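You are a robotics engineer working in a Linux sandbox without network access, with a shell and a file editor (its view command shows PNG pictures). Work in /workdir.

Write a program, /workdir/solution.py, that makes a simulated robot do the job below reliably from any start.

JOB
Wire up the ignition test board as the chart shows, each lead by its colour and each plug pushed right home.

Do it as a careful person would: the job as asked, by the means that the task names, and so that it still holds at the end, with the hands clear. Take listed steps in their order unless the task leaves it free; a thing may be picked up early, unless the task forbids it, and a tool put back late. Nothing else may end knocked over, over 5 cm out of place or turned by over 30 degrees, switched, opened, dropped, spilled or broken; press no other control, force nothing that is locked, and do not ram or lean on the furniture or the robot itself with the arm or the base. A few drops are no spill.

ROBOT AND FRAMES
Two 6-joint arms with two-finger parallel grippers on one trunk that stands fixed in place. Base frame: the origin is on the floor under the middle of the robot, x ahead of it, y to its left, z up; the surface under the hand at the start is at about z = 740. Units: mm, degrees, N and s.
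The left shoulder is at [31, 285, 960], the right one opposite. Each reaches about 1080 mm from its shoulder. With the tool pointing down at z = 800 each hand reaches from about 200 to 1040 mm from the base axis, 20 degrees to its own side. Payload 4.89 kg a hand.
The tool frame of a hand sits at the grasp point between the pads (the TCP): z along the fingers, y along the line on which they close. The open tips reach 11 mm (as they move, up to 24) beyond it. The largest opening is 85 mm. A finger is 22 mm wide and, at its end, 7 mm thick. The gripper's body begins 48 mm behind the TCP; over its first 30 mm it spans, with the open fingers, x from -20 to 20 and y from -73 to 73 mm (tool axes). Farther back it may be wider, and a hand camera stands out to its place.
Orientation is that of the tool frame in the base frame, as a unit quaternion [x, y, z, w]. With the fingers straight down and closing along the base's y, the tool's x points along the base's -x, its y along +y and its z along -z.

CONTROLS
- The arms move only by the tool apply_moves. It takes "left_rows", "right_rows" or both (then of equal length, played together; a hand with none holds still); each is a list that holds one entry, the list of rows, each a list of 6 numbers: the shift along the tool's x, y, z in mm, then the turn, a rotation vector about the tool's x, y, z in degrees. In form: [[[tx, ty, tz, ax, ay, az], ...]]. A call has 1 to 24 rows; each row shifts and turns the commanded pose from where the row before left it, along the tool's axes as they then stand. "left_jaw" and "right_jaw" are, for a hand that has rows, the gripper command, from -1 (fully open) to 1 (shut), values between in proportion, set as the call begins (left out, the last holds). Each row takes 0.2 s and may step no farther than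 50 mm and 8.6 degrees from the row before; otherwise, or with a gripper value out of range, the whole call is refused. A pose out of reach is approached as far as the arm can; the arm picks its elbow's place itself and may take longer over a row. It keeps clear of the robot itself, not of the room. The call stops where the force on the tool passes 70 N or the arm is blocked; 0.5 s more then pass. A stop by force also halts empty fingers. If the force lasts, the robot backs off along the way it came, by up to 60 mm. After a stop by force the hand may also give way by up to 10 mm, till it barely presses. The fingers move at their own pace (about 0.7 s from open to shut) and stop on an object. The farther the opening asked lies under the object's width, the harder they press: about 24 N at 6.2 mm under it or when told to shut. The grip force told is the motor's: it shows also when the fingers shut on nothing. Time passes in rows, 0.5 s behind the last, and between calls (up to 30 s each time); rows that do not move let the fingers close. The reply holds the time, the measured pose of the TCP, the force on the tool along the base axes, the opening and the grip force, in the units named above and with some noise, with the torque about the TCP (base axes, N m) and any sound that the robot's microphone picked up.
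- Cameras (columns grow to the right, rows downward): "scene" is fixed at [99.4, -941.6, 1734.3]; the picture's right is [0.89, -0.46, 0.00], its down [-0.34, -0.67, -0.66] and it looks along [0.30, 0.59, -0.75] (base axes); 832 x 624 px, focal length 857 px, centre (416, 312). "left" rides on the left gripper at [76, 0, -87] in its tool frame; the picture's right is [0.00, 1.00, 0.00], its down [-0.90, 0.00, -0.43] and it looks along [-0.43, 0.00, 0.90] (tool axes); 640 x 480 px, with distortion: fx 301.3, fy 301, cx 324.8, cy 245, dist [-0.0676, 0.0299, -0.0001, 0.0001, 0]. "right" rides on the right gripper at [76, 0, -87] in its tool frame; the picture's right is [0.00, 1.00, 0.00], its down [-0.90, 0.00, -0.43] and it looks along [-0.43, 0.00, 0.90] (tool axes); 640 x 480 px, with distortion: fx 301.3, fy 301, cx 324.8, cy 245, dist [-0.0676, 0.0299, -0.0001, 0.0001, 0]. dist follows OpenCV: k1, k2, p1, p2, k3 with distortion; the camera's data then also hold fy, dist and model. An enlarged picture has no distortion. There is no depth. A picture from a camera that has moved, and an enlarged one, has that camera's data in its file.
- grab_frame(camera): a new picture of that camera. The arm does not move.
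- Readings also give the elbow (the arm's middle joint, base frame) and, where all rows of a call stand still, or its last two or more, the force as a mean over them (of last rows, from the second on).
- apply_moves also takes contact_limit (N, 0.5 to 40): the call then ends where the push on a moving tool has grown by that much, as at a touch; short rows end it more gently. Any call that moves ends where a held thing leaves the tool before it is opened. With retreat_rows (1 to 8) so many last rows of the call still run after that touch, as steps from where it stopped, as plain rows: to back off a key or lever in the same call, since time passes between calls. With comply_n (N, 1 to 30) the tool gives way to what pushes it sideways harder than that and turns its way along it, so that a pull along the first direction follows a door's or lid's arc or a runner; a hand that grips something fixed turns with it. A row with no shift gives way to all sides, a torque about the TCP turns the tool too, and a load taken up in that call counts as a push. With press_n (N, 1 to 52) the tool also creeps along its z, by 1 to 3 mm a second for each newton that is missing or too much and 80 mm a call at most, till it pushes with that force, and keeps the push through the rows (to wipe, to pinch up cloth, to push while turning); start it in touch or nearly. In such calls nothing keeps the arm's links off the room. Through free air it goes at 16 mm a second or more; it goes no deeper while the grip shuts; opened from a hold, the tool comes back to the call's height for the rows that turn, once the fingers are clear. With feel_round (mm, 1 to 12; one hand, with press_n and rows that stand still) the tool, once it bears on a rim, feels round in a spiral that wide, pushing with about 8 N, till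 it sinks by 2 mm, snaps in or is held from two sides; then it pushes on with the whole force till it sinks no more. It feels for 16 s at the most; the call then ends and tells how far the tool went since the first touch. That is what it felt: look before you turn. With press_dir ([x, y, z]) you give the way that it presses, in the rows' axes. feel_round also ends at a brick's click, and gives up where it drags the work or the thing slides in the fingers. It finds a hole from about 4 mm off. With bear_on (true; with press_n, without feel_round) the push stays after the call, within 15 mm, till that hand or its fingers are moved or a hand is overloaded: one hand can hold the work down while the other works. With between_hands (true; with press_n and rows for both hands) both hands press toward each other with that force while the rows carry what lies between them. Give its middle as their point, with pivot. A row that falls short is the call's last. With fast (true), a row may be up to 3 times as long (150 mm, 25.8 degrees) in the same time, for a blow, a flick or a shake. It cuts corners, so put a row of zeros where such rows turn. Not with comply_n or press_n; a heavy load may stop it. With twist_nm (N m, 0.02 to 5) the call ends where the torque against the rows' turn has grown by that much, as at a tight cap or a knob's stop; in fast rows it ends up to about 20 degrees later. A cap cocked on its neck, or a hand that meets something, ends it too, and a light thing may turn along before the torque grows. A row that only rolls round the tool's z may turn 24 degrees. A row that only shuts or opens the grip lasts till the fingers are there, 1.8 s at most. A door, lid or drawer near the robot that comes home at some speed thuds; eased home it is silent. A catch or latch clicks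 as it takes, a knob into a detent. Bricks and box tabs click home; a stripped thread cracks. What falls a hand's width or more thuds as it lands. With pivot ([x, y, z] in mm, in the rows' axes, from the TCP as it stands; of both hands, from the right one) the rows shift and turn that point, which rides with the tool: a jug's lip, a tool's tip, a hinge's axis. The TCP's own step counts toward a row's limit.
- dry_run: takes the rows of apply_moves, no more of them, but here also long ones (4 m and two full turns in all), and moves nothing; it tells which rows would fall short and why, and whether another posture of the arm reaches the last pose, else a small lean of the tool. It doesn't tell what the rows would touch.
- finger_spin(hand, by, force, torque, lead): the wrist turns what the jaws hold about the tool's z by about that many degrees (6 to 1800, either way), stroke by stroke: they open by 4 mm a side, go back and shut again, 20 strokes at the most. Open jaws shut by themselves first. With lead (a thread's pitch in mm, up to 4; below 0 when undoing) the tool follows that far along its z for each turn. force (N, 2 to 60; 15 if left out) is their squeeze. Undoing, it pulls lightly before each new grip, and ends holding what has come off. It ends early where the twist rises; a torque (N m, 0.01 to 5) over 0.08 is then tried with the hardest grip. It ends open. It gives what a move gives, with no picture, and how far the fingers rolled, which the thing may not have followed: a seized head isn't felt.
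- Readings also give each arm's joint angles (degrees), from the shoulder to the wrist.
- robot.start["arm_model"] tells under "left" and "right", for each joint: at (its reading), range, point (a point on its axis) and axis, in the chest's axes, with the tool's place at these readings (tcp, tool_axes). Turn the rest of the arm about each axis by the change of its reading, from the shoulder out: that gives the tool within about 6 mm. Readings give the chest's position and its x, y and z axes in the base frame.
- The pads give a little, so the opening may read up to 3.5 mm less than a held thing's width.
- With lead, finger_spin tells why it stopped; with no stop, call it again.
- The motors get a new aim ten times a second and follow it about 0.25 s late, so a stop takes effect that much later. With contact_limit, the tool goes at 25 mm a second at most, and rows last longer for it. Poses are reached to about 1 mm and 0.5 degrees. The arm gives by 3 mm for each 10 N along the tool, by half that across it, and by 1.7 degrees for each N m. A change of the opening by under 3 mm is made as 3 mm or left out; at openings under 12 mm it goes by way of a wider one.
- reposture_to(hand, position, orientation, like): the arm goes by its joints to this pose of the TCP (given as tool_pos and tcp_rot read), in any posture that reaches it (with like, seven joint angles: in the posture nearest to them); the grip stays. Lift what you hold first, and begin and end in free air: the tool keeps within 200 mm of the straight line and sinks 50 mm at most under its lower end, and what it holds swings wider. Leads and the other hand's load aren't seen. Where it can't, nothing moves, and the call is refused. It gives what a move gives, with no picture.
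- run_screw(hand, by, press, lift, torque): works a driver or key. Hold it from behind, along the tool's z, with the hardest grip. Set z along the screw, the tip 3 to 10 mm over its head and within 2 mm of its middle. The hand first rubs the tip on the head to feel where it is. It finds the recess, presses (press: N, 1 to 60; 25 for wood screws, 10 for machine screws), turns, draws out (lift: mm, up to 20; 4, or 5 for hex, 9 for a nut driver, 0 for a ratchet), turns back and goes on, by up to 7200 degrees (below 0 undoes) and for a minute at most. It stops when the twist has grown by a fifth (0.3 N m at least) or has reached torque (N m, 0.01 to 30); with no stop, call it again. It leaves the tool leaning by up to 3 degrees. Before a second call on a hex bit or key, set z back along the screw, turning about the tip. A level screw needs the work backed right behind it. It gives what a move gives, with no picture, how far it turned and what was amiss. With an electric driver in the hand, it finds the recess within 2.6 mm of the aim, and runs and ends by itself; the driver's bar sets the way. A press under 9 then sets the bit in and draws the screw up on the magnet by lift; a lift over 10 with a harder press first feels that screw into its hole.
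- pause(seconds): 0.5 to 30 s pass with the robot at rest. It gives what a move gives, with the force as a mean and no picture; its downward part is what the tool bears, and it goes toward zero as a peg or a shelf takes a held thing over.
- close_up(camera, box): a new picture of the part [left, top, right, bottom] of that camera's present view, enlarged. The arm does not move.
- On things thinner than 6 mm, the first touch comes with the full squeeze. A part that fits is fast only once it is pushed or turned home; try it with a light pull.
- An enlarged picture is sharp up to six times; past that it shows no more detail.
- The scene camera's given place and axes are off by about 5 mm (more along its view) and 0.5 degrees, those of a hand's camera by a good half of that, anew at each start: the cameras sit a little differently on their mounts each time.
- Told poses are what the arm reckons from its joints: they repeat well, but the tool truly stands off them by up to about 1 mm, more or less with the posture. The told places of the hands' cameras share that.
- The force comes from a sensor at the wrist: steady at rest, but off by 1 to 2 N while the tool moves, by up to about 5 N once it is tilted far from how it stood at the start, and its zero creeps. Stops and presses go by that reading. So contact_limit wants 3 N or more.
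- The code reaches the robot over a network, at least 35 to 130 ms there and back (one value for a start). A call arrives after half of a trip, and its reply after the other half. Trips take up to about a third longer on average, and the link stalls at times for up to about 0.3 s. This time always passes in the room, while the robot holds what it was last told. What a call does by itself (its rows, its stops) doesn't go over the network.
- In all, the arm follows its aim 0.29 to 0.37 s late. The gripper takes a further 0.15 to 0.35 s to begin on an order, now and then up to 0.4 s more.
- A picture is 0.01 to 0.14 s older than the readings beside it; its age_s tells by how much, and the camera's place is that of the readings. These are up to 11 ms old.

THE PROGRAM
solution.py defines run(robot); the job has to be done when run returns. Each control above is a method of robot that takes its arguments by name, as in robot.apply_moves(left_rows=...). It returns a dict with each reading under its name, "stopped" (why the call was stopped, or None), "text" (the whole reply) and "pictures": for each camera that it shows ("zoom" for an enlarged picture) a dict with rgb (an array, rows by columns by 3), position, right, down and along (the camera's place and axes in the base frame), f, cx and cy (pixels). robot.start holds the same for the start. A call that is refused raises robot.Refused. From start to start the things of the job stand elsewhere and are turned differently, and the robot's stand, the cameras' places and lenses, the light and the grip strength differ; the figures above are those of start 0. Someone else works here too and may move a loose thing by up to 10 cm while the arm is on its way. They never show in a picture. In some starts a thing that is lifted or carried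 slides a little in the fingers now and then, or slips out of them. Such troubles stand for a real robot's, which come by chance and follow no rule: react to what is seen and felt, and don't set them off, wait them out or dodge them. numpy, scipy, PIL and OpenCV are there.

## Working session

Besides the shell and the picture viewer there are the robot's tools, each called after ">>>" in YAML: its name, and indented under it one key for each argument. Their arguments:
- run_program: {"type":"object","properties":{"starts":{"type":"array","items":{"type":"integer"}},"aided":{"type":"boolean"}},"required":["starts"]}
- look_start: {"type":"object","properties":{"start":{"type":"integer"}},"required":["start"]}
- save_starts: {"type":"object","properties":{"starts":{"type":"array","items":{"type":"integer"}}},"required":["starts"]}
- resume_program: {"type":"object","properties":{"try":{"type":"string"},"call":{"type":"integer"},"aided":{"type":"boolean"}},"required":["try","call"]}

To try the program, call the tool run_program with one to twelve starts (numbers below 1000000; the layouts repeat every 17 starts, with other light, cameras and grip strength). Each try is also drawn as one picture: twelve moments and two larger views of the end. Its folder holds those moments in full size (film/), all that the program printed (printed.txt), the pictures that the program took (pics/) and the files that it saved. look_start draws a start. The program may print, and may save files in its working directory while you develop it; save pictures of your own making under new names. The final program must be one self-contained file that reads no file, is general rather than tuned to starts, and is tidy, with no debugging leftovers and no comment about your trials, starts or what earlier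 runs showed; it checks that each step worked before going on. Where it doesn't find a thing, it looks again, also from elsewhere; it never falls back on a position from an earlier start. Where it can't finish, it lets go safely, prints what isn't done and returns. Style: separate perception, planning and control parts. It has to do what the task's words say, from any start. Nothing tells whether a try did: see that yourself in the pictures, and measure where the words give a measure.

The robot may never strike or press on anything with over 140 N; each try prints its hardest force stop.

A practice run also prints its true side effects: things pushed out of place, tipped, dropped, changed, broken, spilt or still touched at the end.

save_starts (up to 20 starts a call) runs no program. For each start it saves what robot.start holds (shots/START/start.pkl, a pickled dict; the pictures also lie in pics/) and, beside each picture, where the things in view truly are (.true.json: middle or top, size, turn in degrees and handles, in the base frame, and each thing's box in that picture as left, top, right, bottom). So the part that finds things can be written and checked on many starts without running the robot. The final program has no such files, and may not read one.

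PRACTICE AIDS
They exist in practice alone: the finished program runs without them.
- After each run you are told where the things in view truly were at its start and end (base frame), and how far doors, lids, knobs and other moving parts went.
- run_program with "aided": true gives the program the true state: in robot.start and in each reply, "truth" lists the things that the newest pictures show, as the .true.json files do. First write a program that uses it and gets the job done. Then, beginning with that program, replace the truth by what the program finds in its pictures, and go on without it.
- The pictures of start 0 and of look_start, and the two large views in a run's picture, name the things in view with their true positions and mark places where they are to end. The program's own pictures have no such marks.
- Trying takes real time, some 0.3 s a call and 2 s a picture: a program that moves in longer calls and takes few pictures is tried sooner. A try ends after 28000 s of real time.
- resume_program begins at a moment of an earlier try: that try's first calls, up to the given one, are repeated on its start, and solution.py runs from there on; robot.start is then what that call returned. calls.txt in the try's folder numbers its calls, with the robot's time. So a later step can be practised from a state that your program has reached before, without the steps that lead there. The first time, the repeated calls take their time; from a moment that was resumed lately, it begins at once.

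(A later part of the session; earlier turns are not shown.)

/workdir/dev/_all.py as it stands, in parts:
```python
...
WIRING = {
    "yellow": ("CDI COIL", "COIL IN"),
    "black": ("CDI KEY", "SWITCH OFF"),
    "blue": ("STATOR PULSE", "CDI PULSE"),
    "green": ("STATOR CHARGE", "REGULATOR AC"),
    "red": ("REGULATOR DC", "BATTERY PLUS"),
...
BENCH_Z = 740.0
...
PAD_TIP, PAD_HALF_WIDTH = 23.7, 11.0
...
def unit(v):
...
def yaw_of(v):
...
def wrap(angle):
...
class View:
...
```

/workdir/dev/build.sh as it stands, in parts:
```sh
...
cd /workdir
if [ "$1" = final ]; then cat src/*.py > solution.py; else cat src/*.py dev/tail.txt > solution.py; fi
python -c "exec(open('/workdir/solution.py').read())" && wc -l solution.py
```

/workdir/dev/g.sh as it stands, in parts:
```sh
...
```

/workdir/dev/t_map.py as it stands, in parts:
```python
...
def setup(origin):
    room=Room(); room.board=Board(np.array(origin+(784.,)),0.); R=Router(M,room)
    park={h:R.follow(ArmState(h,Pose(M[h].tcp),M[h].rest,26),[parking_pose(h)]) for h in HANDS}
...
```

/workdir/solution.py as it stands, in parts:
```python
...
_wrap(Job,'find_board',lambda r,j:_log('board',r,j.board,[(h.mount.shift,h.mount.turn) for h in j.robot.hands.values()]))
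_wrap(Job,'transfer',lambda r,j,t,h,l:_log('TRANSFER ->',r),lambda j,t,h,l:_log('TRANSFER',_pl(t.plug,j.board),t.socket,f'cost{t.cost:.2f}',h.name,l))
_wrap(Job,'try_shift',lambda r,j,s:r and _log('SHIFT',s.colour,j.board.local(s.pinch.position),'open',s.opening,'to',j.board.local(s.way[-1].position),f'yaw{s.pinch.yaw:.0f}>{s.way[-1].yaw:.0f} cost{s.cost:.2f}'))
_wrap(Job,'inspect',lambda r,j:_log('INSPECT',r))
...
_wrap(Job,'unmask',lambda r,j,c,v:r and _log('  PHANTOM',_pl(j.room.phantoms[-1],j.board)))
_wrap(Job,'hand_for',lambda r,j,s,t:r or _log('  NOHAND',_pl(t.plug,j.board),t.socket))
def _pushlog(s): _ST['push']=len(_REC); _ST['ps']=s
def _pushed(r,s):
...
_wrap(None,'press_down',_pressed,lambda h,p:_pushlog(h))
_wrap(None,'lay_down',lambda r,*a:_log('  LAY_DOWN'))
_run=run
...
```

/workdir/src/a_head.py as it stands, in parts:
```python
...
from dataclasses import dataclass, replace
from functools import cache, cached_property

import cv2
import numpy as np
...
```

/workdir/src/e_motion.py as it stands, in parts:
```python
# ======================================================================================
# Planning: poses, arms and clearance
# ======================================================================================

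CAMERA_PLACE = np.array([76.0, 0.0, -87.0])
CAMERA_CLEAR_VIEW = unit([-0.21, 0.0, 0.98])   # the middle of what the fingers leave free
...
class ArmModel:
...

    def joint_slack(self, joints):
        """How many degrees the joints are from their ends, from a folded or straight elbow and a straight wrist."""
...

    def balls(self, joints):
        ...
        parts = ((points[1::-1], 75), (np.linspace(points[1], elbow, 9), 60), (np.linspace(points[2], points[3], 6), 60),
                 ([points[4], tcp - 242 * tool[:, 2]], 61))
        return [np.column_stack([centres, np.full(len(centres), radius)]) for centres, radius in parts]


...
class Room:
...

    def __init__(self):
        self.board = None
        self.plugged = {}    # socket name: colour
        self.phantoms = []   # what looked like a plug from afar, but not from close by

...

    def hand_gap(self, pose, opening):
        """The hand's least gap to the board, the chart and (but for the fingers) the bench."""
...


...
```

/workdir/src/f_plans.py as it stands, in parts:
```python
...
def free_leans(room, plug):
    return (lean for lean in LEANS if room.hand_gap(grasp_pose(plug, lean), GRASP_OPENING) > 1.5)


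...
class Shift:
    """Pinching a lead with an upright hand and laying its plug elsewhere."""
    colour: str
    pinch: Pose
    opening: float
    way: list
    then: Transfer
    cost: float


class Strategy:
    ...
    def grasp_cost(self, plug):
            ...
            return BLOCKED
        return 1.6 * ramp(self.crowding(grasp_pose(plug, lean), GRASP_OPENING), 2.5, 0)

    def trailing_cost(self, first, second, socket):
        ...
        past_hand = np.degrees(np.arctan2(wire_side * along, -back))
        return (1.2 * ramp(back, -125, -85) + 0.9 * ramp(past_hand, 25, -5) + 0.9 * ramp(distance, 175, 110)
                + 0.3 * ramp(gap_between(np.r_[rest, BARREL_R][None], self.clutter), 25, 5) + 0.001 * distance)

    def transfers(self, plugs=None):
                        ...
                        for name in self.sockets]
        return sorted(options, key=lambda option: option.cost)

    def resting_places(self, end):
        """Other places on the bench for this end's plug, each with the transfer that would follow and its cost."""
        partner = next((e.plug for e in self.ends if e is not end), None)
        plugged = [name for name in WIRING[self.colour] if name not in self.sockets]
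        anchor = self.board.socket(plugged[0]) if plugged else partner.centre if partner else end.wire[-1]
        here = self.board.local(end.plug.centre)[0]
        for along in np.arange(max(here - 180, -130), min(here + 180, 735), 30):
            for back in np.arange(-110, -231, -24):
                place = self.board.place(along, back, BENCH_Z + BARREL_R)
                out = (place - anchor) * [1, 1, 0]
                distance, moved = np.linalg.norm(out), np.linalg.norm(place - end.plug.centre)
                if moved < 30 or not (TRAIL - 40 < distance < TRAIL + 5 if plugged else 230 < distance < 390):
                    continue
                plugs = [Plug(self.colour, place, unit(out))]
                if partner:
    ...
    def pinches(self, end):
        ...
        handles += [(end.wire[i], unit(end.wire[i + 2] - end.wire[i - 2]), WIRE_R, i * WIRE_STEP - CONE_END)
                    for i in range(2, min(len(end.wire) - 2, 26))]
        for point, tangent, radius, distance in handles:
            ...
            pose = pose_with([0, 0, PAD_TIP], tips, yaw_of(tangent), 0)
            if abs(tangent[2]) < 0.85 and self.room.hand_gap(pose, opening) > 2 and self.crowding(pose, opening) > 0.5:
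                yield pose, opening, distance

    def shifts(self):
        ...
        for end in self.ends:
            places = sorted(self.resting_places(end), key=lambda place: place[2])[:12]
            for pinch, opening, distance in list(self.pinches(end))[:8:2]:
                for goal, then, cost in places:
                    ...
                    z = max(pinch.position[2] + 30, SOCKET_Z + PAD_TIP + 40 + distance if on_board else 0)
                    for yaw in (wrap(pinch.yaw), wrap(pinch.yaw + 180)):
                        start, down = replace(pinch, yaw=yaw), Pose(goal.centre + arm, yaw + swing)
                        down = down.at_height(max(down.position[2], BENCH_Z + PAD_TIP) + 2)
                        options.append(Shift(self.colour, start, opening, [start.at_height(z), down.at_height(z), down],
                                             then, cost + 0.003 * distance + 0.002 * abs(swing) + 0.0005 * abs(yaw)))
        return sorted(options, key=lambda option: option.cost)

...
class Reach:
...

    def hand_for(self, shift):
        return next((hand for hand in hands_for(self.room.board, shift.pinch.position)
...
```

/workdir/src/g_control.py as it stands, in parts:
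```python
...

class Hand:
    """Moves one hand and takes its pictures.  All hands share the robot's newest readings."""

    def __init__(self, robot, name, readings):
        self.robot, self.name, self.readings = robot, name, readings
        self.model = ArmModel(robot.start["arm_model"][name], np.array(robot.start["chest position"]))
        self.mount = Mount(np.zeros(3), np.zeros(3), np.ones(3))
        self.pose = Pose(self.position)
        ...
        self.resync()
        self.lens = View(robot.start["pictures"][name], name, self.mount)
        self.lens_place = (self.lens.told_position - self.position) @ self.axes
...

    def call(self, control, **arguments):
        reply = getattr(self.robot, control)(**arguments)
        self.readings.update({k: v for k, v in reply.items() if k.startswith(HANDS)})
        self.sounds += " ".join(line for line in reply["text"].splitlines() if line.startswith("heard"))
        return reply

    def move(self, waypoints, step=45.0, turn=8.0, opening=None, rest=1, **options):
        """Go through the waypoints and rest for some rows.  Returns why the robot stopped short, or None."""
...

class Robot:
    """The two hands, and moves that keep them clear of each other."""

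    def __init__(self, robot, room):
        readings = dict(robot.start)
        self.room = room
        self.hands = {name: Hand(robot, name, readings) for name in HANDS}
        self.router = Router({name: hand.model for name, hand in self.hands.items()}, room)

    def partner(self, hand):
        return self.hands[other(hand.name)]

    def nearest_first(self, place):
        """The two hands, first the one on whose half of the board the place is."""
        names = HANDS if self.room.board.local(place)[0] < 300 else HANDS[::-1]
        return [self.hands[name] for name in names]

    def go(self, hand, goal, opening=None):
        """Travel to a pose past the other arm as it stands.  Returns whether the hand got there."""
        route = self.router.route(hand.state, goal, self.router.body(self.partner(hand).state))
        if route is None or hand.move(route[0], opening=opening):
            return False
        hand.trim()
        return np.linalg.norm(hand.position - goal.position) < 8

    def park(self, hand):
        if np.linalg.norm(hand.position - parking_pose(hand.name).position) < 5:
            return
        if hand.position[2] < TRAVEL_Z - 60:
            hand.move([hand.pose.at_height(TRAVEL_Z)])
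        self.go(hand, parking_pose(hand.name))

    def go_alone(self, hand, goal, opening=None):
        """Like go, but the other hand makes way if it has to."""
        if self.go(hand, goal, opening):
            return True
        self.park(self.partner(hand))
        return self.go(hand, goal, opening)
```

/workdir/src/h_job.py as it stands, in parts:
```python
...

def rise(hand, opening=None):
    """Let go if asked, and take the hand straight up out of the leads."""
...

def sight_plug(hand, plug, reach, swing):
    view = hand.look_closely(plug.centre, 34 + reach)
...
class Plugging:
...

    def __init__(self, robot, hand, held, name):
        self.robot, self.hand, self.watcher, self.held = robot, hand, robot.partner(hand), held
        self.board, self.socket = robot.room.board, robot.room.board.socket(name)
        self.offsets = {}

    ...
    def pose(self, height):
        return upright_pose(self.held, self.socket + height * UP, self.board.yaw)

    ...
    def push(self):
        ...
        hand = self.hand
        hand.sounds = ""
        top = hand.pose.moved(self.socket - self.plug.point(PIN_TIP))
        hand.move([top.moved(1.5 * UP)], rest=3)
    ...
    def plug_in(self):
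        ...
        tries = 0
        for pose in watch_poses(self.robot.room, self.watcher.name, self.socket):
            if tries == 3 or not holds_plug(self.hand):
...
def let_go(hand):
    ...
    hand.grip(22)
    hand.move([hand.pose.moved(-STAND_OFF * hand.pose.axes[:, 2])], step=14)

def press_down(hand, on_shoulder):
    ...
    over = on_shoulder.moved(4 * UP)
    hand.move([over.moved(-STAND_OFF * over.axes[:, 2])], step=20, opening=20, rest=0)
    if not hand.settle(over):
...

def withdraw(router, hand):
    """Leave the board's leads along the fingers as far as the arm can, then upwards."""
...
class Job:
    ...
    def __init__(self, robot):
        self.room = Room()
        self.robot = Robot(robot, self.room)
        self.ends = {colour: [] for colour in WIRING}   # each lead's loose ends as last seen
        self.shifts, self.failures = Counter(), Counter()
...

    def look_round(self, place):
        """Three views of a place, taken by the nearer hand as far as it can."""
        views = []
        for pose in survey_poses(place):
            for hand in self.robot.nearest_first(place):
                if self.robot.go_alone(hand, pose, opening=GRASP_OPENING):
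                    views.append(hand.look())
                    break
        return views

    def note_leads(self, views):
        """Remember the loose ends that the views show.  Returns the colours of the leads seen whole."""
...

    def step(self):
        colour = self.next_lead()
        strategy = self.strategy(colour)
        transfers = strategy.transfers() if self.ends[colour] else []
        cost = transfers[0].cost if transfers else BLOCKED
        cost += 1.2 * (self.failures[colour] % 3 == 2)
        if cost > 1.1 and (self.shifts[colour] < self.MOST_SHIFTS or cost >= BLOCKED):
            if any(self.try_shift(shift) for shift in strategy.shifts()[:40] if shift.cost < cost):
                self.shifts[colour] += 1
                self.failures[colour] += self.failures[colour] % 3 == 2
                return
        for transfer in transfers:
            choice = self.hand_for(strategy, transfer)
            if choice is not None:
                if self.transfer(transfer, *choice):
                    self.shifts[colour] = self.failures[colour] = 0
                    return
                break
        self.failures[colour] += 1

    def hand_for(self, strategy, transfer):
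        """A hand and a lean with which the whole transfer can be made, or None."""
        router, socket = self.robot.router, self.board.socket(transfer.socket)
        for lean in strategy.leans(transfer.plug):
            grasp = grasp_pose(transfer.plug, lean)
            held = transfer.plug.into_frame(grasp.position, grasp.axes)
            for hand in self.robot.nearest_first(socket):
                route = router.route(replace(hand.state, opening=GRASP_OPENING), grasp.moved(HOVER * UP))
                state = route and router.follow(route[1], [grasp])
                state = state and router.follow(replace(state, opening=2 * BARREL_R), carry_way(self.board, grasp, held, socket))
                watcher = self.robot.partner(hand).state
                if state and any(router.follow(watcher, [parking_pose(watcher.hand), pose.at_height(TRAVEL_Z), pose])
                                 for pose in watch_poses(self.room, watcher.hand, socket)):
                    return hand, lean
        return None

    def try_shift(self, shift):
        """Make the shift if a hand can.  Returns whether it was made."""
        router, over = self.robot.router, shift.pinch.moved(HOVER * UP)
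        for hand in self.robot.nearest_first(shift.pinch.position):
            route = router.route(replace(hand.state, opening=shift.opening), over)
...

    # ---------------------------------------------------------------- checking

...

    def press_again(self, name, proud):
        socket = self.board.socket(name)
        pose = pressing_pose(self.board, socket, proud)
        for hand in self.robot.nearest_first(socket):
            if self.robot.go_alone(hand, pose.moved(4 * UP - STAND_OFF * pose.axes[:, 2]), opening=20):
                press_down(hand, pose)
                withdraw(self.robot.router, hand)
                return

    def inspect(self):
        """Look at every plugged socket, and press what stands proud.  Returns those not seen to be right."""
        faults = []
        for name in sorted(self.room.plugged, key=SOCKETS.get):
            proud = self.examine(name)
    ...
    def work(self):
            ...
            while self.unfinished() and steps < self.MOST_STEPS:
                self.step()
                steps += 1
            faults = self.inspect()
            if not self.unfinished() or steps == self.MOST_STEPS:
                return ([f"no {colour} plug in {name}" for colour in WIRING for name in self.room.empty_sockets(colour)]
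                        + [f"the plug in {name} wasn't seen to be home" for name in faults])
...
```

```bash
cd /workdir; python - <<'E'
g=open('src/g_control.py').read()
a=g.index('class Robot:')
g=g[:a]+'''class Robot:
    """The two hands, and moves that keep them clear of each other."""

    def __init__(self, robot, room):
        readings = dict(robot.start)
        self.room = room
        self.hands = {name: Hand(robot, name, readings) for name in HANDS}
        self.router = Router({name: hand.model for name, hand in self.hands.items()}, room)
        self.parked = {name: ArmState(name, parking_pose(name), hand.model.joints_for(parking_pose(name)), GRASP_OPENING)
                       for name, hand in self.hands.items()}

    def partner(self, hand):
        return self.hands[other(hand.name)]

    def nearest_first(self, place):
        return [self.hands[name] for name in hands_for(self.room.board, place)]

    def can_follow(self, hand, waypoints):
        return self.router.follow(hand.state, waypoints, self.router.body(self.partner(hand).state)) is not None

    def go(self, hand, goal, opening=None):
        """Travel to a pose past the other arm as it stands.  Returns whether the hand got there."""
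        state = replace(hand.state, opening=max(hand.opening, opening or 0))
        route = self.router.route(state, goal, self.router.body(self.partner(hand).state))
        if route is None or hand.move(route[0], opening=opening):
            return False
        hand.trim()
        return np.linalg.norm(hand.position - goal.position) < 8

    def park(self, hand):
        """Take a hand out of the way, by a step aside first if need be.  Returns whether it is there."""
        goal = parking_pose(hand.name)
        if np.linalg.norm(hand.position - goal.position) < 8 or self.go(hand, goal):
            return True
        inward = -np.sign(hand.position[1])
        for shift in ([0, 0, 40], [50, 0, 30], [0, 80 * inward, 30], [60, 100 * inward, 60], [-40, 0, 30]):
            aside = [hand.pose.moved(np.array(shift, float))]
            if self.can_follow(hand, aside) and not hand.move(aside, step=20) and self.go(hand, goal):
                return True
        return False

    def clear_for(self, hand):
        """Park the other hand, and this one first if it stands in its way."""
        partner = self.partner(hand)
        return self.park(partner) or (self.park(hand) and self.park(partner))

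    def go_alone(self, hand, goal, opening=None):
        """Like go, but the other hand makes way if it has to."""
        if self.go(hand, goal, opening):
            return True
        if not self.router.route(self.parked[hand.name], goal, self.router.body(self.parked[other(hand.name)])):
            return False
        return self.clear_for(hand) and (self.go(hand, goal, opening) or (self.park(hand) and self.go(hand, goal, opening)))


'''
g=g.replace('''        self.sounds += " ".join(''','''        self.sounds += "".join(''')
open('src/g_control.py','w').write(g)
e=open('src/e_motion.py').read()
e=e.replace('''    def joint_slack(''','''    def joints_for(self, pose):
        """The joint angles for an upright pose in the posture that the arm starts in."""
        joints = self.rest
        for step in interpolate(Pose(self.tcp), [pose], 30, 12):
            joints = self.inverse(step, joints)
        return joints

    def joint_slack(''')
open('src/e_motion.py','w').write(e)

s=open('src/h_job.py').read()
def sub(a,b):
    global s
    assert a in s,a
    s=s.replace(a,b)
a=s.index('def rise(hand'); b=s.index('def sight_plug')
s=s[:a]+'''def rise(hand, opening):
    """Open the fingers and take the hand straight up out of the leads."""
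    hand.grip(opening)
    hand.move([hand.pose.moved(HOVER * UP)], step=20)


'''+s[b:]
sub('''    def __init__(self, robot, hand, held, name):
        self.robot, self.hand, self.watcher, self.held = robot, hand, robot.partner(hand), held
        self.board, self.socket = robot.room.board, robot.room.board.socket(name)
''','''    def __init__(self, robot, hand, held, socket, yaw):
        self.robot, self.hand, self.watcher = robot, hand, robot.partner(hand)
        self.held, self.socket, self.yaw = held, socket, yaw
''')
sub("self.socket + height * UP, self.board.yaw)","self.socket + height * UP, self.yaw)")
sub("watch_poses(self.robot.room, self.watcher.name, self.socket):","watch_poses(self.robot.room, self.watcher.name, self.socket, self.yaw):")
sub("    hand.move([hand.pose.moved(-STAND_OFF * hand.pose.axes[:, 2])], step=14)","    hand.move([stood_off(hand.pose)], step=14)")
sub("    hand.move([over.moved(-STAND_OFF * over.axes[:, 2])], step=20, opening=20, rest=0)","    hand.move([stood_off(over)], step=20, opening=20, rest=0)")
a=s.index('def withdraw('); b=s.index('# ======================================================================================\n# Control: the whole job')
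s=s[:a]+'''def withdraw(robot, hand):
    """Draw back from the board's leads along the fingers as far as the arm can."""
    for distance in (70, 45, 20):
        way = [hand.pose.moved(-distance * hand.pose.axes[:, 2])]
        if robot.can_follow(hand, way):
            hand.move(way, step=25, rest=0)
            return


def put_back(hand, grasp, way):
    """Carry a plug that is still held back along the way to where it was taken, and let go."""
    if hand.opening > 2 and not hand.move(way[::-1] + [grasp.moved(12 * UP)], step=20, turn=7, rest=0):
        hand.move([grasp.moved(UP)], step=3, contact_limit=4)
    rise(hand, GRASP_OPENING)


'''+s[b:]
a=s.index('    def look_round(self'); b=s.index('    def note_leads')
s=s[:a]+'''    def look_round(self, place):
        """Up to three views of a place, taken by the nearer hand as far as it can."""
        views = []
        for poses in survey_poses(place):
            for hand, pose in product(self.robot.nearest_first(place), poses):
                if self.robot.go_alone(hand, pose, opening=GRASP_OPENING):
                    views.append(hand.look())
                    break
        return views

'''+s[b:]
a=s.index('    def step(self):'); b=s.index('    # ---------------------------------------------------------------- checking')
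s=s[:a]+'''    def step(self):
        """Plug in one more end, or lay a lead better for that."""
        colour = self.next_lead()
        strategy, reach = self.strategy(colour), Reach(self.robot.router, self.robot.parked)
        transfer = next((option for option in strategy.transfers() if option.cost < BLOCKED and reach.manner(option)), None)
        failing = self.failures[colour] % 3 == 2
        cost = transfer.cost + 1.2 * failing if transfer else BLOCKED
        if cost > 1.1 and (self.shifts[colour] < self.MOST_SHIFTS or not transfer):
            shifts = [shift for shift in strategy.shifts() if shift.cost < cost]
            promising = (shift for shift in shifts if reach.manner(shift.then))
            for shift in chain(islice(promising, 40), [] if transfer else shifts[:40]):
                hand = reach.hand_for(shift)
                if hand:
                    self.shift(shift, self.robot.hands[hand])
                    self.shifts[colour] += 1
                    self.failures[colour] += failing or self.shifts[colour] > self.MOST_SHIFTS
                    return
        if transfer and self.transfer(transfer, reach.manner(transfer)):
            self.shifts[colour] = self.failures[colour] = 0
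        else:
            self.failures[colour] += 1

    def shift(self, shift, hand):
        """Pinch the lead and lay it elsewhere, without tugging at it."""
        if not (self.robot.clear_for(hand) and self.robot.go_alone(hand, shift.pinch.moved(HOVER * UP), shift.opening)):
            return
        hand.move([shift.pinch.moved(14 * UP)], step=16, rest=0)
        hand.move([shift.pinch.moved(-2 * UP)], step=2, contact_limit=4)
        if hand.position[2] < shift.pinch.position[2] + 4:
            hand.grip(0)
            hand.move([hand.pose.moved(8 * UP)], rest=0)
            hand.move(shift.way[:-1] + [shift.way[-1].moved(10 * UP)], step=10, turn=8, rest=0, contact_limit=8)
            hand.move([hand.pose.at_height(shift.way[-1].position[2])], step=4, contact_limit=4)
        rise(hand, shift.opening + 6)

    def transfer(self, transfer, manner):
        """Take the plug to its socket.  Returns whether it is in."""
        robot, hand = self.robot, self.robot.hands[manner.hand]
        colour, socket = transfer.plug.colour, self.board.socket(transfer.socket)
        if not (robot.clear_for(hand) and robot.go_alone(hand, grasp_pose(transfer.plug, manner.lean).moved(HOVER * UP), 44)):
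            return False
        plug = sight_plug(hand, transfer.plug, 18, 40)
        if plug is None:
            self.room.phantoms.append(transfer.plug)
            return False
        held = pick(self.room, hand, plug, manner.lean)
        if held is None:
            rise(hand, GRASP_OPENING)
            return False

        grasp = hand.pose
        way = carry_way(self.board, grasp, held, socket, manner.yaw)
        if hand.move(way, step=20, turn=7) or not holds_plug(hand):
            put_back(hand, grasp, way[:1])
            return False
        plugging = Plugging(robot, hand, held, socket, manner.yaw)
        if not plugging.plug_in():
            robot.park(plugging.watcher)
            put_back(hand, grasp, way)
            return False

        let_go(hand)
        proud = plugging.standing()
        if proud is not None and (proud > 0.4 or "snap" not in hand.sounds):
            press_down(hand, pressing_pose(socket, proud, manner.yaw))
            proud = plugging.standing()
        is_in = proud is not None or "snap" in hand.sounds
        if is_in:
            self.room.plugged[transfer.socket] = colour
            self.ends[colour] = [end for end in self.ends[colour] if end.plug is not transfer.plug]
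        withdraw(robot, hand)
        robot.clear_for(hand)
        return is_in

'''+s[b:]
a=s.index('    def press_again'); b=s.index('    def inspect')
s=s[:a]+'''    def press_again(self, name, proud):
        socket = self.board.socket(name)
        for yaw, hand in product(PLUGGING_YAWS, self.robot.nearest_first(socket)):
            pose = pressing_pose(socket, proud, self.board.yaw + yaw)
            if self.robot.go_alone(hand, stood_off(pose.moved(4 * UP)), opening=20):
                press_down(hand, pose)
                withdraw(self.robot, hand)
                return

'''+s[b:]
sub('''                self.step()
                steps += 1
''','''                self.step()
                steps += 1
                if self.robot.heard("pop"):
                    self.inspect()
''')
sub("        hand.sounds = \"\"\n        top","        self.robot.heard(\"snap\")\n        top")
open('src/h_job.py','w').write(s)
h=open('src/a_head.py').read().replace("from functools import cache, cached_property\n","from functools import cache, cached_property\nfrom itertools import chain, islice, product\n")
open('src/a_head.py','w').write(h)
E
grep -n "sounds\|heard" src/*.py; grep -h "^heard\|TXT heard" runs/010*/log.txt | sed 's/.*TXT//' | sort | uniq -c
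```

```text
src/g_control.py:13:        self.sounds = ""
src/g_control.py:43:        self.sounds += "".join(line for line in reply["text"].splitlines() if line.startswith("heard"))
src/h_job.py:112:        self.robot.heard("snap")
src/h_job.py:121:            snapped = "snap" in hand.sounds
src/h_job.py:372:        if proud is not None and (proud > 0.4 or "snap" not in hand.sounds):
src/h_job.py:375:        is_in = proud is not None or "snap" in hand.sounds
src/h_job.py:432:                if self.robot.heard("pop"):
      1  heard: pop
     29  heard: snap
      1  heard: thud
```

```bash
cd /workdir; python - <<'E'
def edit(f,pairs):
    s=open(f).read()
    for a,b in pairs:
        assert a in s,(f,a)
        s=s.replace(a,b)
    open(f,'w').write(s)
edit('src/g_control.py',[('''class Hand:
    """Moves one hand and takes its pictures.  All hands share the robot's newest readings."""

    def __init__(self, robot, name, readings):
        self.robot, self.name, self.readings = robot, name, readings
        self.model = ArmModel(robot.start["arm_model"][name], np.array(robot.start["chest position"]))
''','''class Link:
    """Passes calls to the robot, and keeps its newest readings and the sounds that it has heard."""

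    def __init__(self, robot):
        self.robot, self.readings, self.sounds = robot, dict(robot.start), set()

    def call(self, control, **arguments):
        reply = getattr(self.robot, control)(**arguments)
        self.readings.update({key: value for key, value in reply.items() if key.startswith(HANDS)})
        heard = " ".join(line for line in reply["text"].splitlines() if line.startswith("heard"))
        self.sounds |= {sound for sound in ("snap", "pop") if sound in heard}
        return reply


class Hand:
    """Moves one hand and takes its pictures."""

    def __init__(self, link, name):
        self.name, self.call, self.readings = name, link.call, link.readings
        self.model = ArmModel(link.readings["arm_model"][name], np.array(link.readings["chest position"]))
'''),('''        self.sounds = ""
''',''),('View(robot.start["pictures"][name]','View(link.readings["pictures"][name]'),
('''    def call(self, control, **arguments):
        reply = getattr(self.robot, control)(**arguments)
        self.readings.update({k: v for k, v in reply.items() if k.startswith(HANDS)})
        self.sounds += "".join(line for line in reply["text"].splitlines() if line.startswith("heard"))
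        return reply

''',''),('''        readings = dict(robot.start)
        self.room = room
        self.hands = {name: Hand(robot, name, readings) for name in HANDS}
''','''        link = Link(robot)
        self.room, self.sounds = room, link.sounds
        self.hands = {name: Hand(link, name) for name in HANDS}
''')])
edit('src/h_job.py',[('self.robot.heard("snap")','self.robot.sounds.discard("snap")'),('snapped = "snap" in hand.sounds','snapped = "snap" in self.robot.sounds'),
('in hand.sounds','in robot.sounds'),('''                if self.robot.heard("pop"):
''','''                if "pop" in self.robot.sounds:
'''),('''        faults = []
        for name in sorted(self.room.plugged''','''        self.robot.sounds.discard("pop")
        faults = []
        for name in sorted(self.room.plugged''')])
edit('dev/tail.txt',[("lambda j,t,h,l:_log('TRANSFER',_pl(t.plug,j.board),t.socket,f'cost{t.cost:.2f}',h.name,l)","lambda j,t,m:_log('TRANSFER',_pl(t.plug,j.board),t.socket,f'c{t.cost:.2f}',m.hand,m.lean,round(m.yaw))"),
("lambda r,j,t,h,l:","lambda r,j,t,m:"),("_wrap(Job,'try_shift',lambda r,j,s:r and _log(","_wrap(Job,'shift',None,lambda j,s,h:_log("),
("_wrap(Job,'hand_for',lambda r,j,s,t:r or _log('  NOHAND',_pl(t.plug,j.board),t.socket))\n","_wrap(Job,'step',lambda r,j:_log('  stepped',dict(j.failures),round(_tm.process_time())))\n_wrap(Robot,'park',lambda r,s,h:r or _log('  NOPARK',h.name,h.position))\n"),
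("_wrap(None,'lay_down',lambda r,*a:_log('  LAY_DOWN'))","_wrap(None,'put_back',lambda r,*a:_log('  LAY_DOWN'))")])
E
sed -i 's/NOHAND/NOPARK/' dev/g.sh; dev/build.sh; cd dev; cat > t_plan.py <<'E'
from t_map import *
import cProfile,pstats
def plan(i):
    V,b,P=getdata(i); room,R,park=setup(tuple(b.origin[:2])); room.board=b
    ends={c:find_lead(V,c,room) for c in WIRING}
    for c in WIRING:
        t0=time.process_time()
        st=Strategy(room,c,ends[c],np.vstack([e.balls for k in WIRING if k!=c for e in ends[k]])); re=Reach(R,park)
        t=next((o for o in st.transfers() if o.cost<BLOCKED and re.manner(o)),None); out=f'{i} {c} n{len(ends[c])} '
        cost=t.cost if t else BLOCKED
        if t: out+=f'{t.socket} c{t.cost:.2f} {re.manner(t).hand} {re.manner(t).lean} {re.manner(t).yaw:.0f}'
        if cost>1.1:
            sh=[s for s in st.shifts() if s.cost<cost]
            s=next((s for s in islice((s for s in sh if re.manner(s.then)),40) if re.hand_for(s)),None)
            out+=f' | shift of {len(sh)}: '+(f'{b.local(s.pinch.position)[:2].round()} -> {b.local(s.way[-1].position)[:2].round()} c{s.cost:.2f}' if s else 'NONE')
        print(out,f'{time.process_time()-t0:.1f}s',flush=True)
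for i in map(int,sys.argv[1:]): plan(i)
E
python t_plan.py 1 2 3 > /tmp/a.txt & python t_plan.py 5 6 8 > /tmp/b.txt; wait; cat /tmp/a.txt /tmp/b.txt
```

```text
1800 solution.py
1 yellow n2 CDI COIL c0.55 right 45 30 0.1s
1 black n2 CDI KEY c1.34 left 45 30 | shift of 28: [ 106. -119.] -> [ 170. -185.] c0.70 0.5s
1 blue n2 CDI PULSE c1.24 left 45 -0 | shift of 130: [  48. -132.] -> [  35. -182.] c0.63 0.4s
1 green n2 REGULATOR AC c1.38 right 45 -0 | shift of 190: [566. -72.] -> [ 515. -174.] c0.82 0.3s
1 red n2 REGULATOR DC c0.31 left 45 -15 0.1s
2 yellow n2 CDI COIL c1.15 right 45 15 | shift of 56: [  60. -146.] -> [  22. -181.] c0.88 1.5s
2 black n2 CDI KEY c0.60 right 45 0 0.1s
2 blue n2 STATOR PULSE c2.06 right 45 0 | shift of 82: NONE 5.4s
2 green n2 STATOR CHARGE c0.34 right 45 0 0.1s
2 red n2 REGULATOR DC c0.55 left 45 -15 0.1s
3 yellow n2  | shift of 48: [ 41. -67.] -> [ -19. -149.] c1.31 0.5s
3 black n2 CDI KEY c1.17 left 45 0 | shift of 176: [ 181. -106.] -> [ 211. -182.] c0.44 0.3s
3 blue n2 CDI PULSE c0.23 right 45 0 0.1s
3 green n2  | shift of 24: NONE 2.7s
3 red n2 REGULATOR DC c0.28 right 45 60 0.2s
5 yellow n2 CDI COIL c0.29 left 45 -0 0.1s
5 black n2 CDI KEY c0.47 right 45 -0 0.1s
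5 blue n2 CDI PULSE c0.81 right 45 -0 0.1s
5 green n2 REGULATOR AC c0.22 left 45 -0 0.1s
5 red n2 REGULATOR DC c0.21 right 45 -0 0.1s
6 yellow n2 COIL IN c1.13 left 45 30 | shift of 2: NONE 0.8s
6 black n2 CDI KEY c0.68 left 45 -0 0.1s
6 blue n2 CDI PULSE c0.46 left 45 -0 0.1s
6 green n2 REGULATOR AC c1.47 right 45 -0 | shift of 58: [ 425. -110.] -> [ 395. -230.] c1.14 2.1s
6 red n2 BATTERY PLUS c0.19 left 45 -30 0.2s
8 yellow n2 COIL IN c1.42 left 45 60 | shift of 32: [202. -78.] -> [ 172. -182.] c0.81 2.1s
8 black n2 CDI KEY c0.24 left 45 0 0.1s
8 blue n2 CDI PULSE c0.18 left 45 0 0.1s
8 green n2 REGULATOR AC c1.42 right 45 0 | shift of 167: [356. -83.] -> [ 356. -182.] c0.49 0.3s
8 red n2 REGULATOR DC c0.21 right 45 0 0.1s
```

```bash
cd /workdir; cat > dev/ed.py <<'E'
def edit(f,pairs):
    f='/workdir/'+f; s=open(f).read()
    for a,b in pairs:
        assert a in s,(f,a)
        s=s.replace(a,b)
    open(f,'w').write(s)
def between(f,a,b,new):
    f='/workdir/'+f; s=open(f).read(); i=s.index(a); j=s.index(b,i) if b else len(s)
    open(f,'w').write(s[:i]+new+s[j:])
E
cd dev; python - <<'E'
from ed import *
edit('src/e_motion.py',[('''    def __init__(self):
        self.board = None
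''','''    def __init__(self, arm_bases):
        self.arm_bases = arm_bases
        self.board = None
'''),('''    def hand_gap(self''','''    def elbow_room(self, pose):
        """A quick guess at how much nearer to an arm's base the wrist could be."""
        wrist = pose.position - WRIST * pose.axes[:, 2]
        return np.linalg.norm((self.arm_bases - wrist)[:, :2], axis=1).min() - 298

    def hand_gap(self'''),("tcp - 242 * tool","tcp - WRIST * tool"),("CAMERA_PLACE = ","WRIST = 242.0   # how far behind the TCP the wrist's last two axes meet\nCAMERA_PLACE = ")])
edit('src/f_plans.py',[('''    return (lean for lean in LEANS if room.hand_gap(grasp_pose(plug, lean), GRASP_OPENING) > 1.5)
''','''    for lean in LEANS:
        pose = grasp_pose(plug, lean)
        if room.elbow_room(pose) > -10 and room.hand_gap(pose, GRASP_OPENING) > 1.5:
            yield lean
'''),('''        return 1.6 * ramp(self.crowding(grasp_pose(plug, lean), GRASP_OPENING), 2.5, 0)
''','''        pose = grasp_pose(plug, lean)
        return 1.6 * ramp(self.crowding(pose, GRASP_OPENING), 2.5, 0) + 0.3 * ramp(self.room.elbow_room(pose), 25, 0)
'''),('''        return (1.2 * ramp(back, -125, -85)''','''        cramped = ramp(self.room.elbow_room(grasp_pose(Plug(self.colour, rest, unit(out)), LEANS[0])), 10, -10)
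        return (0.5 * cramped + 1.2 * ramp(back, -125, -85)'''),
('''            if abs(tangent[2]) < 0.85 and self.room.hand_gap(pose, opening) > 2 and self.crowding(pose, opening) > 0.5:
''','''            if (abs(tangent[2]) < 0.85 and self.room.elbow_room(pose) > -10
                    and self.room.hand_gap(pose, opening) > 2 and self.crowding(pose, opening) > 0.5):
'''),('''            places = sorted(self.resting_places(end), key=lambda place: place[2])[:12]
''','''            places = sorted(self.resting_places(end), key=lambda place: place[2])[:16]
'''),('''                    for yaw in (wrap(pinch.yaw), wrap(pinch.yaw + 180)):
''','''                    if self.room.elbow_room(Pose(goal.centre + arm)) < -5:
                        continue
                    for yaw in (wrap(pinch.yaw), wrap(pinch.yaw + 180)):
''')])
edit('src/g_control.py',[('''    def __init__(self, robot, room):
        link = Link(robot)
        self.room, self.sounds = room, link.sounds
        self.hands = {name: Hand(link, name) for name in HANDS}
        self.router = Router({name: hand.model for name, hand in self.hands.items()}, room)
''','''    def __init__(self, robot):
        link = Link(robot)
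        self.sounds = link.sounds
        self.hands = {name: Hand(link, name) for name in HANDS}
        self.room = Room(np.array([hand.model.points[0] for hand in self.hands.values()]))
        self.router = Router({name: hand.model for name, hand in self.hands.items()}, self.room)
''')])
edit('src/h_job.py',[('''        self.room = Room()
        self.robot = Robot(robot, self.room)
''','''        self.robot = Robot(robot)
        self.room = self.robot.room
''')])
edit('dev/t_map.py',[("room=Room();","room=Room(np.array([m.points[0] for m in M.values()]));")])
E
python t_plan.py 1 2 3 9 11 13 > /tmp/a.txt & python t_plan.py 5 6 8 14 15 16 > /tmp/b.txt; wait; cat /tmp/a.txt /tmp/b.txt | grep "shift\|n[01]"
```

```text
1 black n2 CDI KEY c1.34 left 45 30 | shift of 18: [ 106. -119.] -> [ 170. -185.] c0.70 0.5s
1 blue n2 CDI PULSE c1.24 left 45 -0 | shift of 120: [  48. -132.] -> [  65. -182.] c0.64 0.3s
1 green n2 REGULATOR AC c1.38 right 45 -0 | shift of 200: [566. -72.] -> [ 515. -174.] c0.82 0.3s
2 yellow n2 CDI COIL c1.15 right 45 15 | shift of 16: [ 307. -150.] -> [ 220. -217.] c0.88 0.4s
2 blue n2 STATOR PULSE c2.06 right 45 0 | shift of 8: [ -11. -152.] -> [  35. -171.] c1.95 0.3s
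3 yellow n2  | shift of 40: [ 31. -65.] -> [ -28. -128.] c1.61 0.2s
3 black n2 CDI KEY c1.29 left 45 0 | shift of 112: [ 181. -106.] -> [ 211. -182.] c0.44 0.3s
3 green n2  | shift of 2: [707. -46.] -> [ 647. -134.] c2.60 0.2s
9 yellow n2  | shift of 128: [ 26. -77.] -> [ -35. -149.] c1.09 0.2s
11 yellow n2 CDI COIL c1.98 left 45 0 | shift of 182: [ 277. -116.] -> [ 277. -182.] c0.46 0.4s
13 yellow n2 CDI COIL c1.25 right 45 15 | shift of 120: [ 353. -152.] -> [ 293. -182.] c0.77 0.4s
6 yellow n2 COIL IN c1.13 left 45 30 | shift of 0: NONE 0.4s
6 green n2 REGULATOR AC c1.47 right 45 -0 | shift of 32: [ 425. -110.] -> [ 395. -230.] c1.14 0.3s
8 yellow n2 COIL IN c1.42 left 45 60 | shift of 24: [202. -78.] -> [ 172. -182.] c0.81 0.9s
8 green n2 REGULATOR AC c1.42 right 45 0 | shift of 153: [356. -83.] -> [ 356. -182.] c0.49 0.3s
14 yellow n2  | shift of 0: NONE 0.1s
14 red n2  | shift of 80: [415. -71.] -> [ 407. -139.] c1.10 0.4s
15 yellow n2 CDI COIL c2.05 left 45 0 | shift of 203: [ 22. -78.] -> [  22. -151.] c0.63 0.3s
16 green n2 REGULATOR AC c1.24 right 45 0 | shift of 158: [ 407. -111.] -> [ 347. -158.] c0.41 0.3s
```

```bash
cd /workdir/dev; sed -e 's/np.vstack(\[e.balls for k in WIRING if k!=c for e in ends\[k\]\])/np.zeros((0,4))/' -e "s/        t0=time.process_time()/        t0=time.process_time(); room.plugged={n:k for k in WIRING if k!=c for n in WIRING[k]}/" t_plan.py > t_plan2.py; python t_plan2.py 1 2 3 9 11 13 > /tmp/a.txt & python t_plan2.py 5 6 8 14 15 16 > /tmp/b.txt; wait; cat /tmp/a.txt /tmp/b.txt | grep "shift\|n[01]"; python - <<'E'
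from t_map import *
V,b,P=getdata(14); print([(b.local(np.array(p['centre'] if isinstance(p,dict) else p))) for p in P if 'yellow' in str(p)])
E
```

```text
1 green n2 REGULATOR AC c1.38 right 45 -0 | shift of 224: [321. -89.] -> [ 291. -158.] c0.40 0.2s
2 blue n2 CDI PULSE c1.23 left 45 0 | shift of 158: [ 176. -102.] -> [ 236. -158.] c0.44 0.2s
3 yellow n2  | shift of 38: [ 31. -65.] -> [ -28. -128.] c0.71 0.2s
3 black n2 CDI KEY c1.29 left 45 0 | shift of 144: [ 181. -106.] -> [ 211. -158.] c0.36 0.2s
3 green n2  | shift of 2: [707. -46.] -> [ 647. -134.] c2.60 0.2s
9 yellow n2  | shift of 128: [ 26. -77.] -> [ -35. -149.] c0.60 0.2s
11 yellow n2 CDI COIL c1.98 left 45 0 | shift of 150: [ 277. -116.] -> [ 277. -182.] c0.46 0.3s
13 yellow n2 CDI COIL c1.10 right 45 15 | shift of 184: [ 353. -152.] -> [ 293. -182.] c0.47 0.3s
6 green n2 REGULATOR AC c1.47 right 45 -0 | shift of 104: [ 425. -110.] -> [ 425. -182.] c0.82 0.3s
8 yellow n2 COIL IN c1.42 left 45 60 | shift of 32: [202. -78.] -> [ 172. -158.] c0.43 0.6s
8 green n2 REGULATOR AC c1.42 right 45 0 | shift of 208: [356. -83.] -> [ 326. -158.] c0.44 0.2s
14 yellow n2  | shift of 0: NONE 0.1s
14 red n2  | shift of 114: [283. -65.] -> [ 313. -206.] c0.67 0.3s
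15 yellow n2 CDI COIL c2.05 left 45 0 | shift of 180: [ 22. -78.] -> [  22. -151.] c0.51 0.2s
16 green n2 REGULATOR AC c1.24 right 45 0 | shift of 246: [ 407. -111.] -> [ 377. -158.] c0.35 0.2sTraceback (most recent call last):
  File "<stdin>", line 2, in <module>
ValueError: setting an array element with a sequence. The requested array has an inhomogeneous shape after 1 dimensions. The detected shape was (3,) + inhomogeneous part.
```

```bash
cd /workdir/dev; python - <<'E'
from t_map import *
for i,c in ((14,'yellow'),(3,'green')):
    V,b,P=getdata(i); room,R,park=setup(tuple(b.origin[:2])); room.board=b
    ends=find_lead(V,c,room); st=Strategy(room,c,ends,np.zeros((0,4)))
    for e in ends:
        print(i,b.local(e.plug.centre).round(),round(yaw_of(e.plug.axis)),'wire',b.local(e.wire[::5])[:,:2].round().tolist())
        print('  pinches',[(b.local(p.position)[:2].round().tolist(),d) for p,o,d in st.pinches(e)][:8])
        pl=sorted(st.resting_places(e),key=lambda p:p[2]); print('  places',len(pl),[(b.local(p.centre)[:2].round().tolist(),round(k,1)) for p,t,k in pl[:6]])
E
```

```text
14 [374. -58. -37.] -89 wire [[353.0, -59.0], [329.0, -55.0], [305.0, -49.0], [280.0, -47.0], [256.0, -49.0], [232.0, -55.0], [208.0, -63.0]]
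  pinches []
  places 35 [([374.0, -230.0], np.float64(0.7)), ([404.0, -230.0], np.float64(1.0)), ([404.0, -206.0], np.float64(1.2)), ([344.0, -158.0], np.float64(2.5)), ([314.0, -158.0], np.float64(2.5)), ([284.0, -158.0], np.float64(2.6))]
14 [ 63. -60. -37.] 90 wire [[84.0, -60.0], [109.0, -62.0], [133.0, -67.0], [158.0, -70.0], [182.0, -68.0], [207.0, -63.0], [230.0, -56.0]]
  pinches []
  places 35 [([33.0, -158.0], np.float64(0.7)), ([33.0, -182.0], np.float64(0.7)), ([33.0, -206.0], np.float64(0.8)), ([33.0, -230.0], np.float64(1.0)), ([63.0, -230.0], np.float64(1.2)), ([3.0, -110.0], np.float64(1.6))]
3 [402. -69. -37.] 94 wire [[424.0, -67.0], [448.0, -69.0], [473.0, -71.0], [498.0, -74.0], [523.0, -72.0], [545.0, -62.0], [567.0, -50.0]]
  pinches []
  places 36 [([372.0, -230.0], np.float64(0.7)), ([372.0, -158.0], np.float64(1.6)), ([342.0, -158.0], np.float64(1.6)), ([402.0, -158.0], np.float64(1.6)), ([432.0, -158.0], np.float64(1.6)), ([372.0, -182.0], np.float64(1.6))]
3 [707. -46. -37.] -86 wire [[686.0, -48.0], [662.0, -47.0], [638.0, -44.0], [613.0, -44.0], [588.0, -46.0], [564.0, -51.0], [542.0, -63.0]]
  pinches [([707.0, -46.0], 0.0)]
  places 24 [([707.0, -230.0], np.float64(0.7)), ([707.0, -158.0], np.float64(2.4)), ([677.0, -158.0], np.float64(2.4)), ([647.0, -158.0], np.float64(2.4)), ([707.0, -182.0], np.float64(2.5)), ([677.0, -182.0], np.float64(2.5))]
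```

```bash
cd /workdir/dev; python - <<'E'
from ed import *
edit('src/f_plans.py',[('''    """Pinching a lead with an upright hand and laying its plug elsewhere."""
    colour: str
    pinch: Pose
''','''    """Pinching a lead, or hooking it with shut fingers, and taking it elsewhere."""
    pinch: Pose
'''),("    then: Transfer\n","    then: Transfer | None\n"),("Shift(self.colour, start,","Shift(start,"),
("for i in range(2, min(len(end.wire) - 2, 26))]","for i in range(2, min(len(end.wire) - 2, 30))]"),
("[start.at_height(z), down.at_height(z), down],\n                                             then, cost","[start.at_height(z), down.at_height(z), down], then,\n                                             cost"),
('''        return sorted(options, key=lambda option: option.cost)


@dataclass(frozen=True)
class Manner''','''        return sorted(options, key=lambda option: option.cost)

    def rakes(self):
        """Ways to drag a wire off the board's front edge, where there is no room to pinch it."""
        back = self.board.axes[:, 1]
        for i, end, pitch in product(range(0, 30, 2), self.ends, (25, 45)):
            if i < len(end.wire) and end.wire[i, 2] < BENCH_Z + 10 and self.board.local(end.wire[i])[1] > -90:
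                corner = np.r_[(end.wire[i] + 8 * back)[:2], BENCH_Z]
                hook, drawn = (pose_with([PAD_HALF_WIDTH, 0, PAD_TIP], place, self.board.yaw, lean)
                               for place, lean in ((corner, pitch), (corner - 90 * back + UP, 10)))
                if self.room.hand_gap(hook, 0) > 1 and self.crowding(hook, 10) > 0:
                    yield Shift(hook, 0, [hook.moved(UP - 10 * back), drawn], None, BLOCKED / 2)


@dataclass(frozen=True)
class Manner''')])
edit('src/f_plans.py',[('''    def hand_for(self, shift):''','''    def next_move(self, strategy, may_shift, handicap):
        """The best transfer that can be made; or, if that promises trouble, a shift.  Returns it with its manner or hand."""
        transfer = next((option for option in strategy.transfers() if option.cost < BLOCKED and self.manner(option)), None)
        cost = transfer.cost + handicap if transfer else BLOCKED
        if cost > 1.1 and (may_shift or not transfer):
            shifts = [shift for shift in strategy.shifts() if shift.cost < cost]
            promising = islice((shift for shift in shifts if self.manner(shift.then)), 40)
            for shift in chain(promising, [] if transfer else chain(shifts[:40], strategy.rakes())):
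                hand = self.hand_for(shift)
                if hand:
                    return shift, hand
        return transfer, transfer and self.manner(transfer)

    def hand_for(self, shift):''')])
between('src/h_job.py','    def step(self):','    def transfer(self','''    def step(self):
        """Plug in one more end, or lay a lead better for that."""
        colour = self.next_lead()
        failing = self.failures[colour] % 3 == 2
        move, how = Reach(self.robot.router, self.robot.parked).next_move(
            self.strategy(colour), may_shift=self.shifts[colour] < self.MOST_SHIFTS, handicap=1.2 * failing)
        if isinstance(move, Shift):
            self.shift(move, self.robot.hands[how])
            self.shifts[colour] += 1
            self.failures[colour] += failing or self.shifts[colour] > self.MOST_SHIFTS
        elif move and self.transfer(move, how):
            self.shifts[colour] = self.failures[colour] = 0
        else:
            self.failures[colour] += 1

    def shift(self, shift, hand):
        """Take hold of the lead and lay it elsewhere, without tugging at it."""
        if not (self.robot.clear_for(hand) and self.robot.go_alone(hand, shift.pinch.moved(HOVER * UP), shift.opening)):
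            return
        hand.move([shift.pinch.moved(14 * UP)], step=16, rest=0)
        hand.move([shift.pinch.moved(-2 * UP)], step=2, contact_limit=4)
        if hand.position[2] < shift.pinch.position[2] + 4:
            hand.move([hand.pose.at_height(hand.position[2] + 0.5)], rest=0)
            hand.grip(0)
            hand.move(shift.way, step=5, rest=0, contact_limit=8)
        rise(hand, shift.opening + 6)

''')
edit('dev/tail.txt',[("_log('SHIFT',s.colour,","_log('SHIFT',s.then.plug.colour if s.then else 'RAKE',")])
between('dev/t_plan.py',"        t=next(","for i in map",'''        m,how=re.next_move(st,True,0); out=f'{i} {c} n{len(ends[c])} '
        out+=f'shift {b.local(m.pinch.position)[:2].round()} p{m.pinch.pitch} -> {b.local(m.way[-1].position)[:2].round()} c{m.cost:.2f} {how}' if isinstance(m,Shift) else f'{m.socket} c{m.cost:.2f} {how}' if m else 'shift NONE'
        print(out,f'{time.process_time()-t0:.1f}s',flush=True)
''')
E
python t_plan.py 14 3 | grep shift; cd ..; dev/build.sh
```

```text
14 yellow n2 shift [212. -62.] p0 -> [ 167. -165.] c2.41 left 0.4s
14 red n2 shift [432. -66.] p0 -> [ 473. -145.] c1.10 right 0.2s
3 yellow n2 shift [ 31. -65.] p0 -> [ -28. -128.] c1.61 left 0.2s
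3 black n2 shift [ 181. -106.] p0 -> [ 211. -182.] c0.44 left 0.3s
3 green n2 shift [707. -46.] p0 -> [ 647. -134.] c2.60 right 0.2s
1831 solution.py
```

```bash
cd /workdir; sed -i 's/hand.move(shift.way, step=5, rest=0, contact_limit=8)/hand.move(shift.way, step=12, rest=0, contact_limit=8)/' src/h_job.py; dev/build.sh; python -m pyflakes solution.py 2>/dev/null | head
```

```text
1831 solution.py
```

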